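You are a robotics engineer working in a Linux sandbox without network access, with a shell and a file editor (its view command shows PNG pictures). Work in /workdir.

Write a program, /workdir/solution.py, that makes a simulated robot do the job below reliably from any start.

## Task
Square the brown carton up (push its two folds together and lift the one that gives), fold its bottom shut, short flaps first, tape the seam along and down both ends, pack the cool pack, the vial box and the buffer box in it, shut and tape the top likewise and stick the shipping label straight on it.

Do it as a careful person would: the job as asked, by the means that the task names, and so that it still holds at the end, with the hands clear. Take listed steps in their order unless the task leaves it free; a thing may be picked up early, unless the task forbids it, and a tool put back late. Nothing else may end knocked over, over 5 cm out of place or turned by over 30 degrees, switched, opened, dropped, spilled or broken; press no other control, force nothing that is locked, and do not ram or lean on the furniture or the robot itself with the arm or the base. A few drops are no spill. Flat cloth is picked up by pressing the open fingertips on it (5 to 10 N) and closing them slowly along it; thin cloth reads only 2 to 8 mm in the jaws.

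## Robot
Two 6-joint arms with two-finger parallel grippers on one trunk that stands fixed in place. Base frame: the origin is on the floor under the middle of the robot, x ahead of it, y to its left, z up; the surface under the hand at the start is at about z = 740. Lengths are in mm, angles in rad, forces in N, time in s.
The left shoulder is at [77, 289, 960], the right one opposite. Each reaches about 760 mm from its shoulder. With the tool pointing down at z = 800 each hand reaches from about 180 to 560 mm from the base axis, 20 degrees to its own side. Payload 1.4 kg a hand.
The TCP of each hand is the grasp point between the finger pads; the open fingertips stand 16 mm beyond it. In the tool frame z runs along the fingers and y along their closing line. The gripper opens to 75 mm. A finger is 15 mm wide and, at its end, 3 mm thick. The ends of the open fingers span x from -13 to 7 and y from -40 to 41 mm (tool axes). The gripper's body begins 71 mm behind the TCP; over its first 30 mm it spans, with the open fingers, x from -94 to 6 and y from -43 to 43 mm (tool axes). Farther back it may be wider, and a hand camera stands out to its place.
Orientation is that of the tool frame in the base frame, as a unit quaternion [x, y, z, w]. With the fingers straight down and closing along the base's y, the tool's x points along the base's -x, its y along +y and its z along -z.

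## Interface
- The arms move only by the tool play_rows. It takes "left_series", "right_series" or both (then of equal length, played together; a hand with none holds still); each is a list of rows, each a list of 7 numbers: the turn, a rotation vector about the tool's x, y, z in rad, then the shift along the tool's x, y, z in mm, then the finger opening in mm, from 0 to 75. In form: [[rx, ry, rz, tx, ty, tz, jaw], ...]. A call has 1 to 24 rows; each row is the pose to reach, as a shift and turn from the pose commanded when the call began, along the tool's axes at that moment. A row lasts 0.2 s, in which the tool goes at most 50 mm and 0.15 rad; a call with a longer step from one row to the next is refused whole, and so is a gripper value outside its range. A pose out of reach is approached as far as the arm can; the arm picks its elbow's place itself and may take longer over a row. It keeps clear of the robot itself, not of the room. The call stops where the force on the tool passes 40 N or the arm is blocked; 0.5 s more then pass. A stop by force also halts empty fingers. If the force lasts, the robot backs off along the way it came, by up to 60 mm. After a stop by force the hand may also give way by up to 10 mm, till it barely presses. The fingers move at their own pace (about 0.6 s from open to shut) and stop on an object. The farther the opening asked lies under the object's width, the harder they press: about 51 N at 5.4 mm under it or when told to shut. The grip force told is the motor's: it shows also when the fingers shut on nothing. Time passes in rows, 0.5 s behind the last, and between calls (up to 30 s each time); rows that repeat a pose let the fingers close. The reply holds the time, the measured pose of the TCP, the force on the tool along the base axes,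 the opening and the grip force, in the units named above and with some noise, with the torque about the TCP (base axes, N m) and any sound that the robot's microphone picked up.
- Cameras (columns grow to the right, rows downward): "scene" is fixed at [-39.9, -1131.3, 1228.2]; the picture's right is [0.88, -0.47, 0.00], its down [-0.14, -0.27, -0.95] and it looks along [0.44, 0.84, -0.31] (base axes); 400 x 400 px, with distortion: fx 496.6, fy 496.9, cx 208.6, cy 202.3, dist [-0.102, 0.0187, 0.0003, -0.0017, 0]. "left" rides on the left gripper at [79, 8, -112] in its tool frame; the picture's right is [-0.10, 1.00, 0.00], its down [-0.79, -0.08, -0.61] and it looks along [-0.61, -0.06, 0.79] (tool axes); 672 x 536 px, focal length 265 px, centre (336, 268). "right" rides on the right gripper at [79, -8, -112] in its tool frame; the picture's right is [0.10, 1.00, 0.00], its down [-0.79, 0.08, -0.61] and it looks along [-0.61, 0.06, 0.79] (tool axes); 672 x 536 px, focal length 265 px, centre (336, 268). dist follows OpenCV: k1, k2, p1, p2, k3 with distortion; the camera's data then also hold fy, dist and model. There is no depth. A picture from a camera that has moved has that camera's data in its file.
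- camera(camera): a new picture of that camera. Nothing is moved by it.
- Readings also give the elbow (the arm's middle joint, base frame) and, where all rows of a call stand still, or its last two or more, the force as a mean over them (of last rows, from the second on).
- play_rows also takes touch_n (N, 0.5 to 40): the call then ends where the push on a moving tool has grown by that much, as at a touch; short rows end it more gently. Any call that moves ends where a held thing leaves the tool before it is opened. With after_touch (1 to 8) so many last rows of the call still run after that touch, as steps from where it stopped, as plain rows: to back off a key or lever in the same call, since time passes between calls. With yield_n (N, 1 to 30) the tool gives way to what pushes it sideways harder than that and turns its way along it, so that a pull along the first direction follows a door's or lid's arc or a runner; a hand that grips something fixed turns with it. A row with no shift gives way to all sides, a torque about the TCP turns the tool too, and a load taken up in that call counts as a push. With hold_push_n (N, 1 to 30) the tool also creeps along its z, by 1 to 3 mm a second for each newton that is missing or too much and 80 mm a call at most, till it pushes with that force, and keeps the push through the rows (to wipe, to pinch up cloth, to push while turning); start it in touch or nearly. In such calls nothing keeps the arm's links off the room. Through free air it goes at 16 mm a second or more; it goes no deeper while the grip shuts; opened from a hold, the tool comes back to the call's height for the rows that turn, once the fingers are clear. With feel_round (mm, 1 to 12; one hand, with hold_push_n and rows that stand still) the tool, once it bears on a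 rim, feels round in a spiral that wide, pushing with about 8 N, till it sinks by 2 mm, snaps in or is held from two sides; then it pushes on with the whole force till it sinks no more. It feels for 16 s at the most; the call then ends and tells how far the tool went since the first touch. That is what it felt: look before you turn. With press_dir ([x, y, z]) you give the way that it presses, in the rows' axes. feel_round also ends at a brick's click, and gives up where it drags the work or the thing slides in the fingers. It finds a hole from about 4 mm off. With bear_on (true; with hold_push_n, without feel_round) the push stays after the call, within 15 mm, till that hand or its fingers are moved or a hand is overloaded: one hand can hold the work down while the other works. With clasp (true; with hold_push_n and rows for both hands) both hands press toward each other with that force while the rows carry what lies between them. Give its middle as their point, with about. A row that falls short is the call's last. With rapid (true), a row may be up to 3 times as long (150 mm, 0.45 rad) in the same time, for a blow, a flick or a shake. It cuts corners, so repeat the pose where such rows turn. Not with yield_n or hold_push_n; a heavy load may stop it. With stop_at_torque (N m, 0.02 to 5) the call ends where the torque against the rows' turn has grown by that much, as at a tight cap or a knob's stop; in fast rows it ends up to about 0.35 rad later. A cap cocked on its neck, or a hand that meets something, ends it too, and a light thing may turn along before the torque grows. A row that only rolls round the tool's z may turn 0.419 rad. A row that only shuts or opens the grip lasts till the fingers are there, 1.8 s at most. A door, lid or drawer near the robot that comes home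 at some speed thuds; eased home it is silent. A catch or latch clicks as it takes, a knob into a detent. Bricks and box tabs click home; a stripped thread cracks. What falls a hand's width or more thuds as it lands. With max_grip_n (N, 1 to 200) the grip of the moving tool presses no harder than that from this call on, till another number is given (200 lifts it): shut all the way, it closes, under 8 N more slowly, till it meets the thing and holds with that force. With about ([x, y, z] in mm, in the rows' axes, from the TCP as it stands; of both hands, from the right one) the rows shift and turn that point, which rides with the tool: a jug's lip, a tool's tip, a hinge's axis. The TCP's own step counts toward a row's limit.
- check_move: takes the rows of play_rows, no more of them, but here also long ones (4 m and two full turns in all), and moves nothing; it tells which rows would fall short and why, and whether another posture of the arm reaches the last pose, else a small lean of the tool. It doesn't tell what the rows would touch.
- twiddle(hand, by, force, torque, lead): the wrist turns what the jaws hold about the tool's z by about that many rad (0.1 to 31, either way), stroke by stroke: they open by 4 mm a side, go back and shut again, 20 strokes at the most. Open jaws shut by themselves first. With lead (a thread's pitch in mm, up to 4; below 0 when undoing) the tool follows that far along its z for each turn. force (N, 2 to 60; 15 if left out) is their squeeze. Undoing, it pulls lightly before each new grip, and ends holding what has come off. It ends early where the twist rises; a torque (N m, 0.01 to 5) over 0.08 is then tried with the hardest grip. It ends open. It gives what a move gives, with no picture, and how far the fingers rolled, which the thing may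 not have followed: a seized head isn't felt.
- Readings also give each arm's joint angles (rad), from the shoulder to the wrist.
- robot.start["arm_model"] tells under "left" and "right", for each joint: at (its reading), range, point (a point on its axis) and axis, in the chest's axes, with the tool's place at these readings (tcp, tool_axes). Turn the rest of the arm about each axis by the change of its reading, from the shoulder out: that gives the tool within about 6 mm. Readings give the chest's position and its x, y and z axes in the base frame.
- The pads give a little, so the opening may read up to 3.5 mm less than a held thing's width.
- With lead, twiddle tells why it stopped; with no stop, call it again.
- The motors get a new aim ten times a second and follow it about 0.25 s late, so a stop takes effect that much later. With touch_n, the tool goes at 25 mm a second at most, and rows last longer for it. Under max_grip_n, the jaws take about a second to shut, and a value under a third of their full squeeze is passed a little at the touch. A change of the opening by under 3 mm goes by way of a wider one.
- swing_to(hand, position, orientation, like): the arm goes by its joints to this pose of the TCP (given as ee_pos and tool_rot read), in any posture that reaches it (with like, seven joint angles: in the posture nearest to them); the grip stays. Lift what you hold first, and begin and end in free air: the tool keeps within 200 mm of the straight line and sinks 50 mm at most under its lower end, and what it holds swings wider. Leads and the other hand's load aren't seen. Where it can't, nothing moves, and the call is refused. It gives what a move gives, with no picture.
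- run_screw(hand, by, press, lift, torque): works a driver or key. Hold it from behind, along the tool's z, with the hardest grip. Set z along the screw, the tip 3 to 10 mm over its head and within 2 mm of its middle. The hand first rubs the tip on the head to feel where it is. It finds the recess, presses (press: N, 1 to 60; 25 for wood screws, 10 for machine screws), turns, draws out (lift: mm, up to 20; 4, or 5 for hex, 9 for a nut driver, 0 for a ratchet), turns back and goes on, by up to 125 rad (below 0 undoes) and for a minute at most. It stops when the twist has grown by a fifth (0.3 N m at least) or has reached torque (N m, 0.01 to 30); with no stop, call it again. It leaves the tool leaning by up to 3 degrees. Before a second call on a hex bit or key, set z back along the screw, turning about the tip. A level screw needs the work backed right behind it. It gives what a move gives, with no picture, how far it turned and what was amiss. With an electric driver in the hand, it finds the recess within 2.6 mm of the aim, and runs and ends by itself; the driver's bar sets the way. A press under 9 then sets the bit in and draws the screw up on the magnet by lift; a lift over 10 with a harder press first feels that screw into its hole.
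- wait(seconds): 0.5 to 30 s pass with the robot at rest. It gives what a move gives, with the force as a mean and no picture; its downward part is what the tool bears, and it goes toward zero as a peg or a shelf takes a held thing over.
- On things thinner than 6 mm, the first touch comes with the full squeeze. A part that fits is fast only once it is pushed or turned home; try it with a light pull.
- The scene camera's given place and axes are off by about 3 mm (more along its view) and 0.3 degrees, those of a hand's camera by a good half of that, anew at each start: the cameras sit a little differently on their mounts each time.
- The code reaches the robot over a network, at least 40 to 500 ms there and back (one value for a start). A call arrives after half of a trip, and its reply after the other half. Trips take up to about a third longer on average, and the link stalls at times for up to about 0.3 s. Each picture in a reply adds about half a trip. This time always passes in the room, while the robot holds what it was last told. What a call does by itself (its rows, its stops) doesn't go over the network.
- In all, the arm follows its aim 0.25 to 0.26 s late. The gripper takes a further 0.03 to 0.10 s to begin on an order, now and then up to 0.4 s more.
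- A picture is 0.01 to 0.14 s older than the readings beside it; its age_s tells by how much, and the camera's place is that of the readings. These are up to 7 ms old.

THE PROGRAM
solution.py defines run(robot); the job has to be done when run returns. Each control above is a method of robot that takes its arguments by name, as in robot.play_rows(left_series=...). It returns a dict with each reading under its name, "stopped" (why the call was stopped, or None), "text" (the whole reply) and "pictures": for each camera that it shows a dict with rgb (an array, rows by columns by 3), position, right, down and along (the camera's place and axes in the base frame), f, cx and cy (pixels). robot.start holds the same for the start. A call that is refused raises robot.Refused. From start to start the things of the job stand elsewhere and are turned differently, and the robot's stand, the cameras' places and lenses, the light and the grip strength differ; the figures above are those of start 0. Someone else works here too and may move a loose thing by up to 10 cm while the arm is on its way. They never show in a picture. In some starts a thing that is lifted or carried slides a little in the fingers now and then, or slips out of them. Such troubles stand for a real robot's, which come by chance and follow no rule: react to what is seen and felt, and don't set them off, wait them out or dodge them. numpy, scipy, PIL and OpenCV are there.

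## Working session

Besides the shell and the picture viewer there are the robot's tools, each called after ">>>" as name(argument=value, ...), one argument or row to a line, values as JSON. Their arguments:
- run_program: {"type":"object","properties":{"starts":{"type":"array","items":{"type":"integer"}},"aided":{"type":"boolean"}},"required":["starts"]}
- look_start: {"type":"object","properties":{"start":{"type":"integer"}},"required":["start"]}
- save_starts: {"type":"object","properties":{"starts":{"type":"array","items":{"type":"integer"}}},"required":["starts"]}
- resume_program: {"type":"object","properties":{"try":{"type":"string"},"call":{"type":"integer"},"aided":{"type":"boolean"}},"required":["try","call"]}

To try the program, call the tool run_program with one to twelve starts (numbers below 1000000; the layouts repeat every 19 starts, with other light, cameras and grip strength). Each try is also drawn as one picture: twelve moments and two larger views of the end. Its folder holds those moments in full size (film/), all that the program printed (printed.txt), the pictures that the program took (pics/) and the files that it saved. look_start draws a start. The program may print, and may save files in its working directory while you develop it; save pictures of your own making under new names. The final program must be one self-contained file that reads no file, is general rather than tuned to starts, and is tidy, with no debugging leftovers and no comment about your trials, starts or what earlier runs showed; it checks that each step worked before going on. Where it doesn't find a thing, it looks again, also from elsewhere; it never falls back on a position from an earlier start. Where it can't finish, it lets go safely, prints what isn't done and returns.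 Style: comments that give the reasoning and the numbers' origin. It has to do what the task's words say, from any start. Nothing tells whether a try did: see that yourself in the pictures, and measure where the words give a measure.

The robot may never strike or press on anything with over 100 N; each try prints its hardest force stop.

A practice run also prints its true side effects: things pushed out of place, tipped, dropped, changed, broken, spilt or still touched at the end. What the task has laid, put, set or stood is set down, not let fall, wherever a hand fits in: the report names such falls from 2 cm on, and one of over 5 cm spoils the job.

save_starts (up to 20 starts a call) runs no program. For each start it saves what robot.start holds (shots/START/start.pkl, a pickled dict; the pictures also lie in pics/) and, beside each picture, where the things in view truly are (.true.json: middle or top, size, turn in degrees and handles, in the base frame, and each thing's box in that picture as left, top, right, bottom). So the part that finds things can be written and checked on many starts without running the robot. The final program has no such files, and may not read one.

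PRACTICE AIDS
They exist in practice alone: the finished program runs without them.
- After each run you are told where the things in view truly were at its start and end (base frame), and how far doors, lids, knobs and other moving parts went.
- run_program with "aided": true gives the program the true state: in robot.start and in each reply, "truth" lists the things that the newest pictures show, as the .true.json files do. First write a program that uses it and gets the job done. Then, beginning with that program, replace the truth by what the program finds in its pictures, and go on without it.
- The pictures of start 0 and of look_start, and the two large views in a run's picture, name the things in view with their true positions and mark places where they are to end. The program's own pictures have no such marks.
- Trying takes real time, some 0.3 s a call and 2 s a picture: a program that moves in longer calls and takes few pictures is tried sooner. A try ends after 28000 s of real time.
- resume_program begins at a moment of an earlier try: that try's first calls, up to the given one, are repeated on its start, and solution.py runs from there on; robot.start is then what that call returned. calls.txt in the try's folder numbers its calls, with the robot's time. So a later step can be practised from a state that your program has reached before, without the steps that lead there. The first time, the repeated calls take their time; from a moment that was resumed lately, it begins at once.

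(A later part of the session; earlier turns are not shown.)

View /workdir/tmp/m.png

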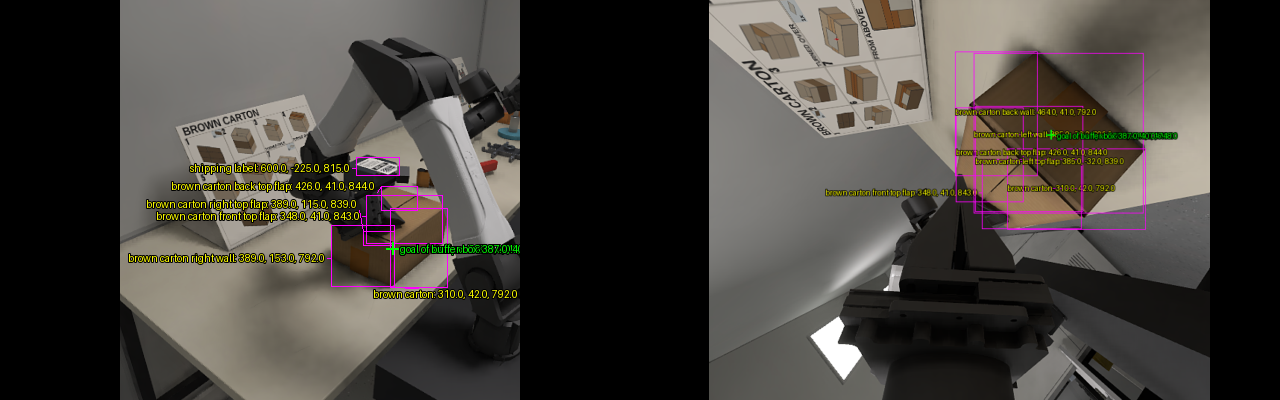

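```bash
cd /workdir; ls; ls dev src; wc -l src/*.py dev/steps.py dev/devlib.py dev/hand.py; cat dev/mk.sh dev/chk.sh
```

```text
__pycache__
dev
pics
runs
shots
solution.py
src
start0
tmp
dev:
__pycache__
an1.py
an2.py
an3.py
an4.py
an5.py
an6.py
an7.py
an8.py
an9.py
chk.sh
crop.py
devlib.py
dry.py
e1.py
e10.py
e11.py
e12.py
e13.py
e14.py
e15.py
e16.py
e17.py
e18.py
e19.py
e2.py
e20.py
e21.py
e22.py
e23.py
e24.py
e25.py
e26.py
e27.py
e28.py
e29.py
e3.py
e30.py
e31.py
e32.py
e4.py
e5.py
e6.py
e7.py
e8.py
e9.py
exp_cal.py
hand.py
kin.py
kin0.py
lib.py
log.py
mk.sh
mont.py
steps.py

src:
a_motion.py
  401 src/a_motion.py
  261 dev/steps.py
   70 dev/devlib.py
   35 dev/hand.py
  767 total
#!/bin/bash
cd /workdir; cat src/[a-y]_*.py dev/devlib.py dev/steps.py $1 > solution.py; python3 -m py_compile solution.py
#!/bin/bash
# chk.sh EXP RUN IDX : build, dry-run, rebuild
cd /workdir; dev/mk.sh $1; sed -i "s/raise Failed('jam')/pass/" solution.py; python3 dev/dry.py $2 $3 $4 2>&1 | tail -30; dev/mk.sh $1
```

```bash
cd /workdir; cat src/a_motion.py
```

```text
import itertools

import cv2
import numpy as np
from scipy import ndimage, sparse
from scipy.spatial.transform import Rotation

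# ------------------------------------------------------------------ geometry

TABLE = 740.0
X, Y, Z = np.eye(3)
SIDE = {'left': 1.0, 'right': -1.0}
OTHER = {'left': 'right', 'right': 'left'}


class Failed(Exception):
    """A step did not work and cannot be mended where it stands."""


def vec(*values):
    return np.array(values, float)


def unit(v):
    v = np.asarray(v, float)
    return v / (np.linalg.norm(v, axis=-1, keepdims=True) + 1e-12)


def rx(a):
    c, s = np.cos(a), np.sin(a)
    return np.array([[1, 0, 0], [0, c, -s], [0, s, c]])


def ry(a):
    c, s = np.cos(a), np.sin(a)
    return np.array([[c, 0, s], [0, 1, 0], [-s, 0, c]])


def rz(a):
    c, s = np.cos(a), np.sin(a)
    return np.array([[c, -s, 0], [s, c, 0], [0, 0, 1]])


def rot(v):
    return cv2.Rodrigues(np.asarray(v, float))[0]


def rotvec(R):
    return Rotation.from_matrix(R).as_rotvec()


def wrap(a, period=2 * np.pi):
    return (a + period / 2) % period - period / 2


rad, deg = np.radians, np.degrees


class Pose:
    """A rigid frame: origin p, axes in the columns of R."""

    def __init__(self, p=(0, 0, 0), R=np.eye(3)):
        self.p, self.R = np.array(p, float), np.array(R, float)

    def __matmul__(self, other):
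        if isinstance(other, Pose):
            return Pose(self.p + self.R @ other.p, self.R @ other.R)
        return self.p + np.asarray(other, float) @ self.R.T

    def __add__(self, shift):
        return Pose(self.p + shift, self.R)

    def inv(self):
        return Pose(-self.R.T @ self.p, self.R.T)

    def turned(self, turn, about):
        Q = rot(turn)
        return Pose(about + Q @ (self.p - about), Q @ self.R)

    def toward(self, other, t):
        return Pose(self.p + t * (other.p - self.p), rot(t * rotvec(other.R @ self.R.T)) @ self.R)

    def gap(self, other):
        return np.linalg.norm(self.p - other.p), np.linalg.norm(rotvec(other.R @ self.R.T))

    @property
    def yaw(self):
        return np.arctan2(self.R[1, 0], self.R[0, 0])


def axes(z, x):
    """Tool axes with the fingers along z and the camera's side as near to x as can be."""
    z = unit(z)
    y = unit(np.cross(z, x))
    return np.column_stack([np.cross(y, z), y, z])


DOWN = axes(-Z, -X)

# ---------------------------------------------------------------- kinematics
# Link lengths and joint ranges are those of robot.start["arm_model"] with all joints turned
# back to zero. Its third joint is fixed and left out here.

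Q_LOW = vec(-2.583, -1.535, 0.035, -1.535, 0.035, -2.059)
Q_HIGH = vec(3.019, 2.059, 3.054, 1.535, 3.106, 2.059)
WRIST_TO_TCP = vec(44, 0, 166.3)


def arm_base(hand):
    return vec(60, 300 * SIDE[hand], 960)


def chain(hand, q):
    """Shoulder, elbow, wrist pitch joint and wrist centre, and the pose of the TCP."""
    s = SIDE[hand]
    R = rz(-s * q[0])
    points = [arm_base(hand) + 20 * R[:, 0]]
    for angle, link in zip(q[1:4], ((0, 0, 264), (-60, 0, 245), (0, 0, 74))):
        R = R @ ry(angle)
        points.append(points[-1] + R @ link)
    R = R @ rx(-s * q[4]) @ ry(q[5]) @ rx(s * np.pi / 2)
    return points, Pose(points[-1] + R @ WRIST_TO_TCP, R)


def forward(hand, q):
    return chain(hand, q)[1]


def inverse(hand, pose):
    """Joint angles in the elbow-up posture, or None where the pose is too far away."""
    s = SIDE[hand]
    w = pose.p - pose.R @ WRIST_TO_TCP - arm_base(hand)
    yaw = np.arctan2(w[1], w[0])
    M = rz(-yaw) @ pose.R @ rx(-s * np.pi / 2)
    pitch = np.arctan2(-s * M[0, 1], -s * M[2, 1])
    x, z = np.hypot(w[0], w[1]) - 20 - 74 * np.sin(pitch), w[2] - 74 * np.cos(pitch)
    upper, fore = 264.0, np.hypot(60, 245)
    c = (x * x + z * z - upper ** 2 - fore ** 2) / (2 * upper * fore)
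    if abs(c) > 1:
        return None
    bend = np.arccos(c)
    shoulder = np.arctan2(x, z) - np.arctan2(fore * np.sin(bend), upper + fore * c)
    elbow = bend + np.arctan2(60, 245)
    return vec(-s * yaw, shoulder, elbow, wrap(pitch - shoulder - elbow),
               np.arccos(np.clip(M[1, 1], -1, 1)), np.arctan2(-s * M[1, 0], s * M[1, 2]))


def joint_room(q):
    """How far (rad) the posture is from a joint's limit or from the stretched elbow."""
    if q is None:
        return -1.0
    return min((q - Q_LOW).min(), (Q_HIGH - q).min(), (q[2] - 0.24) / 2)


def jacobian(hand, q):
    """TCP shift (m) and turn (rad) for each joint's rad."""
    s = SIDE[hand]
    points, tcp = chain(hand, q)
    plane = rz(-s * q[0])
    joint_axes = [-s * Z] + [plane[:, 1]] * 3 + [-s * (plane @ ry(q[1:4].sum()))[:, 0], -s * tcp.R[:, 2]]
    origins = [arm_base(hand)] + points + [points[3]]
    a = np.array(joint_axes)
    return np.vstack([np.cross(a, (tcp.p - np.array(origins)) / 1000).T, a.T])


def load_torque(hand, q, point, force):
    """Joint torques (N m) that a force (N) at a point makes."""
    J = jacobian(hand, q)
    return J[:3].T @ force + J[3:].T @ np.cross((point - forward(hand, q).p) / 1000, force)


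def gravity_torque(hand, q):
    """Rough joint torques from the arm's own weight; the calibration fits their scale."""
    points, tcp = chain(hand, q)
    J = jacobian(hand, q)
    torque = np.zeros(6)
    for kg, place, joints in ((1.2, (points[0] + points[1]) / 2, 2), (1.0, (points[1] + points[2]) / 2, 3),
                              (0.45, points[3], 4), (0.4, points[3] + 30 * tcp.R[:, 2], 5),
                              (0.7, tcp @ (-40, 0, -85), 6)):
        force = -9.81 * kg * Z
        torque[:joints] += (J[:3].T @ force + J[3:].T @ np.cross((place - tcp.p) / 1000, force))[:joints]
    return torque


# Where a hand camera sits in its tool frame (the task's figures, to one more digit).
def camera_mount(hand):
    s = SIDE[hand]
    u, _, v = np.linalg.svd([[-0.0975 * s, -0.787, -0.6093], [0.9952, -0.077 * s, -0.0597 * s],
                             [0, -0.6122, 0.7907]])
    return Pose((79.2, 7.6 * s, -112.5), u @ v)


MOUNT = {hand: camera_mount(hand) for hand in SIDE}


class ArmErrors:
    """How the true arm differs from its readings, in mm and mrad: the turn and shift of the
    camera on its mount and of the arm's foot, and for each joint an offset, a sag for each
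    N m of weight, and a play toward the last motion and toward the weight."""

    def __init__(self, hand):
        self.hand, self.x = hand, np.zeros(36)

    def foot(self):
        return (Pose() + self.x[9:12]).turned(self.x[6:9] / 1000, arm_base(self.hand) + self.x[9:12])

    def slack(self, weight, lean):
        offset, sag, play, droop = self.x[12:].reshape(4, 6)
        return (offset + sag * weight + play * lean + droop * np.tanh(weight / 0.1)) / 1000

    def tool(self, q, lean=0.0, weight=None):
        weight = gravity_torque(self.hand, q) if weight is None else weight
        return self.foot() @ forward(self.hand, q + self.slack(weight, lean))

    def mount(self):
        nominal = MOUNT[self.hand]
        return Pose(nominal.p + self.x[3:6], rot(self.x[:3] / 1000) @ nominal.R)

    def joints(self, pose):
        """The readings at which the tool truly has this pose."""
        q = inverse(self.hand, self.foot().inv() @ pose)
        return None if q is None else q - self.slack(gravity_torque(self.hand, q), 0.0)


# -------------------------------------------------------------------- motion

# Each joint comes to rest this far (rad) short of its aim, from friction.
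FRICTION = vec(4.0, 12.0, 12.0, 8.0, 7.5, 6.5) / 1000
# The joints' stiffness (N m / rad), from the force readings against the lag behind the aim.
STIFFNESS = vec(80, 75, 80, 17, 13, 12)
OPEN = 75.0


class Arm:
    def __init__(self, hand, reply):
        self.hand, self.errors = hand, ArmErrors(hand)
        self.read(reply)
        self.aim = self.q.copy()        # joints of the commanded pose
        self.goal = self.q.copy()       # joints that the arm is meant to have
        self.lean = np.zeros(6)         # -1..1: the side on which each joint's friction is taken up
        self.bias = np.zeros(6)         # extra aim that makes up for loads
        self.jaw = float(np.clip(self.width, 0, OPEN))

    def read(self, reply):
        get = lambda name: np.array(reply[f'{self.hand}_{name}'], float)
        self.q = np.delete(get('joint angles'), 2)
        self.force, self.torque = get('ft_force'), get('ft_torque')
        if f'{self.hand}_mean force' in reply:
            self.force = get('mean force')
        self.width, self.grip = float(get('width')), float(get('grip_force'))

    @property
    def pose(self):
        return self.errors.tool(self.q, self.lean)

    @property
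    def meant(self):
        return self.errors.tool(self.goal)

    def room(self, pose):
        return joint_room(self.errors.joints(pose))

    def eased(self, pose, room=0.08):
        """The pose, with the wrist leaned toward the shoulder as far as reaching it needs."""
        axis = unit(np.cross(pose.p - arm_base(self.hand), Z))
        for lean in rad(np.arange(0, 61, 4)):
            leaned = pose.turned(axis * lean, pose.p)
            if self.room(leaned) > room:
                return leaned
        return pose

    def effort(self, q, force, at=(0, 0, 0)):
        """The extra aim with which the tool's point `at` exerts a force (N) without giving way."""
        return load_torque(self.hand, q, forward(self.hand, q) @ at, np.asarray(force, float)) / STIFFNESS

    def line(self, poses, step=30.0, turn=0.11):
        """Joint rows that take the tool straight from pose to pose."""
        rows, last = [], self.meant
        for pose in poses:
            far, angle = last.gap(pose)
            n = max(1, int(np.ceil(max(far / step, angle / turn) - 1e-6)))
            for t in np.arange(1, n + 1) / n:
                q = self.errors.joints(last.toward(pose, t))
                if joint_room(q) < 0:
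                    raise Failed(f'the {self.hand} arm does not reach {np.round(pose.p)}')
                rows.append(q)
            last = pose
        return rows

    def arc(self, pose):
        """Joint rows that take the tool to a pose by turning all joints evenly."""
        q = self.errors.joints(pose)
        if joint_room(q) < 0:
            raise Failed(f'the {self.hand} arm does not reach {np.round(pose.p)}')
        n = max(1, int(np.ceil(np.abs(q - self.goal).max() / 0.1)))
        return list(np.linspace(self.goal, q, n + 1)[1:])


class Body:
    """Both arms, moved in true coordinates."""

    def __init__(self, robot):
        self.robot = robot
        self.arms = {hand: Arm(hand, robot.start) for hand in SIDE}
        self.left, self.right = self.arms['left'], self.arms['right']
        self.reply = robot.start

    def take(self, reply):
        self.reply = reply
        for arm in self.arms.values():
            arm.read(reply)
        return reply

    def anchor(self, arm):
        """The commanded pose is not among the readings, so command the present one anew."""
        pose = forward(arm.hand, arm.q)
        self.take(self.robot.swing_to(
            hand=arm.hand, position=pose.p.tolist(), like=np.insert(arm.q, 2, 0).tolist(),
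            orientation=Rotation.from_matrix(pose.R).as_quat().tolist()))
        arm.aim = inverse(arm.hand, pose)
        arm.goal, arm.lean, arm.bias = arm.aim.copy(), np.zeros(6), np.zeros(6)

    def play(self, paths, jaws=None, biases=None, **options):
        """Plays joint rows ({arm: rows}) together. jaws gives an arm's opening and biases its
        load allowance, as one value or one for each row. Returns why it stopped, or None."""
        count = max(len(rows) for rows in paths.values())

        def per_row(values, dims):
            values = np.array(values, float)
            values = values[None] if values.ndim < dims else values
            at = np.linspace(0, len(values) - 1, count) if len(values) > 1 else np.zeros(count)
            low = np.floor(at).astype(int)
            part = (at - low).reshape((-1,) + (1,) * (dims - 1))
            return values[low] * (1 - part) + values[np.minimum(low + 1, len(values) - 1)] * part

        plans = {}
        for arm, rows in paths.items():
            goals = per_row(rows, 2)
            jaw = per_row((jaws or {}).get(arm, arm.jaw), 1)
            bias = per_row((biases or {}).get(arm, arm.bias), 2)
            lean, last, plan = arm.lean, arm.goal, [np.r_[arm.aim, arm.goal, arm.lean, arm.bias, arm.jaw]]
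            for goal, extra, opening in zip(goals, bias, jaw):
                lean = np.clip(lean + (goal - last) / 0.002, -1, 1)
                aim = np.clip(goal + FRICTION * lean + extra, Q_LOW + 0.002, Q_HIGH - 0.002)
                plan.append(np.r_[aim, goal, lean, extra, opening])
                last = goal
            plans[arm] = np.array(plan)

        # Split any row that would pass the limits of 50 mm and 0.15 rad.
        steps = {arm: [] for arm in plans}
        for i in range(count):
            gaps = [forward(arm.hand, plan[i, :6]).gap(forward(arm.hand, plan[i + 1, :6]))
                    for arm, plan in plans.items()]
            n = int(np.max(np.array(gaps) / (46, 0.138))) + 1
            for arm, plan in plans.items():
                part = np.linspace(plan[i], plan[i + 1], n + 1)[1:]
                part[:, 24] = plan[i + 1, 24]
                steps[arm] += list(part)

        total = len(next(iter(steps.values())))
        for part in np.array_split(np.arange(total), -(-total // 24)):
            series = {}
            for arm in plans:
                start = forward(arm.hand, arm.aim).inv()
                rows = [(start @ forward(arm.hand, steps[arm][i][:6]), steps[arm][i][24]) for i in part]
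                series[arm.hand + '_series'] = [[*map(float, rotvec(pose.R)), *map(float, pose.p), float(jaw)]
                                                for pose, jaw in rows]
            reply = self.take(self.robot.play_rows(**series, **options))
            for arm in plans:
                last = steps[arm][part[-1]]
                arm.aim, arm.goal, arm.lean, arm.bias = last[:24].reshape(4, 6).copy()
                arm.jaw = last[24]
            why = reply['stopped'] or next((key for key in reply if 'out of reach' in key), None)
            if why:
                for arm in plans:
                    self.anchor(arm)
                return why
        return None

    def move(self, arm, *poses, step=30.0, turn=0.11, jaw=None, **options):
        jaws = None if jaw is None else {arm: jaw}
        return self.play({arm: arm.line(poses, step, turn)}, jaws, **options)

    def swing(self, arm, pose, jaw=None):
        return self.play({arm: arm.arc(pose)}, None if jaw is None else {arm: jaw})

    def fingers(self, arm, jaw, rows=3, **options):
        return self.play({arm: [arm.goal] * rows}, {arm: jaw}, **options)

    def settle(self, *arms, within=1.2, tries=3):
        """In free air: take up what friction and load have left of the way to the goal."""
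        for _ in range(tries):
            off = [arm for arm in arms if max(arm.pose.gap(arm.meant) / vec(within, within / 120)) > 1]
            if not off:
                return
            for arm in off:
                miss = arm.goal - arm.q
                lean = np.where(np.abs(miss) > 0.0015, np.sign(miss), arm.lean)
                arm.bias = arm.bias + np.where(lean * arm.lean > 0.5, miss, 0.5 * miss)
                arm.lean = lean
            self.play({arm: [arm.goal] * 2 for arm in off})
```

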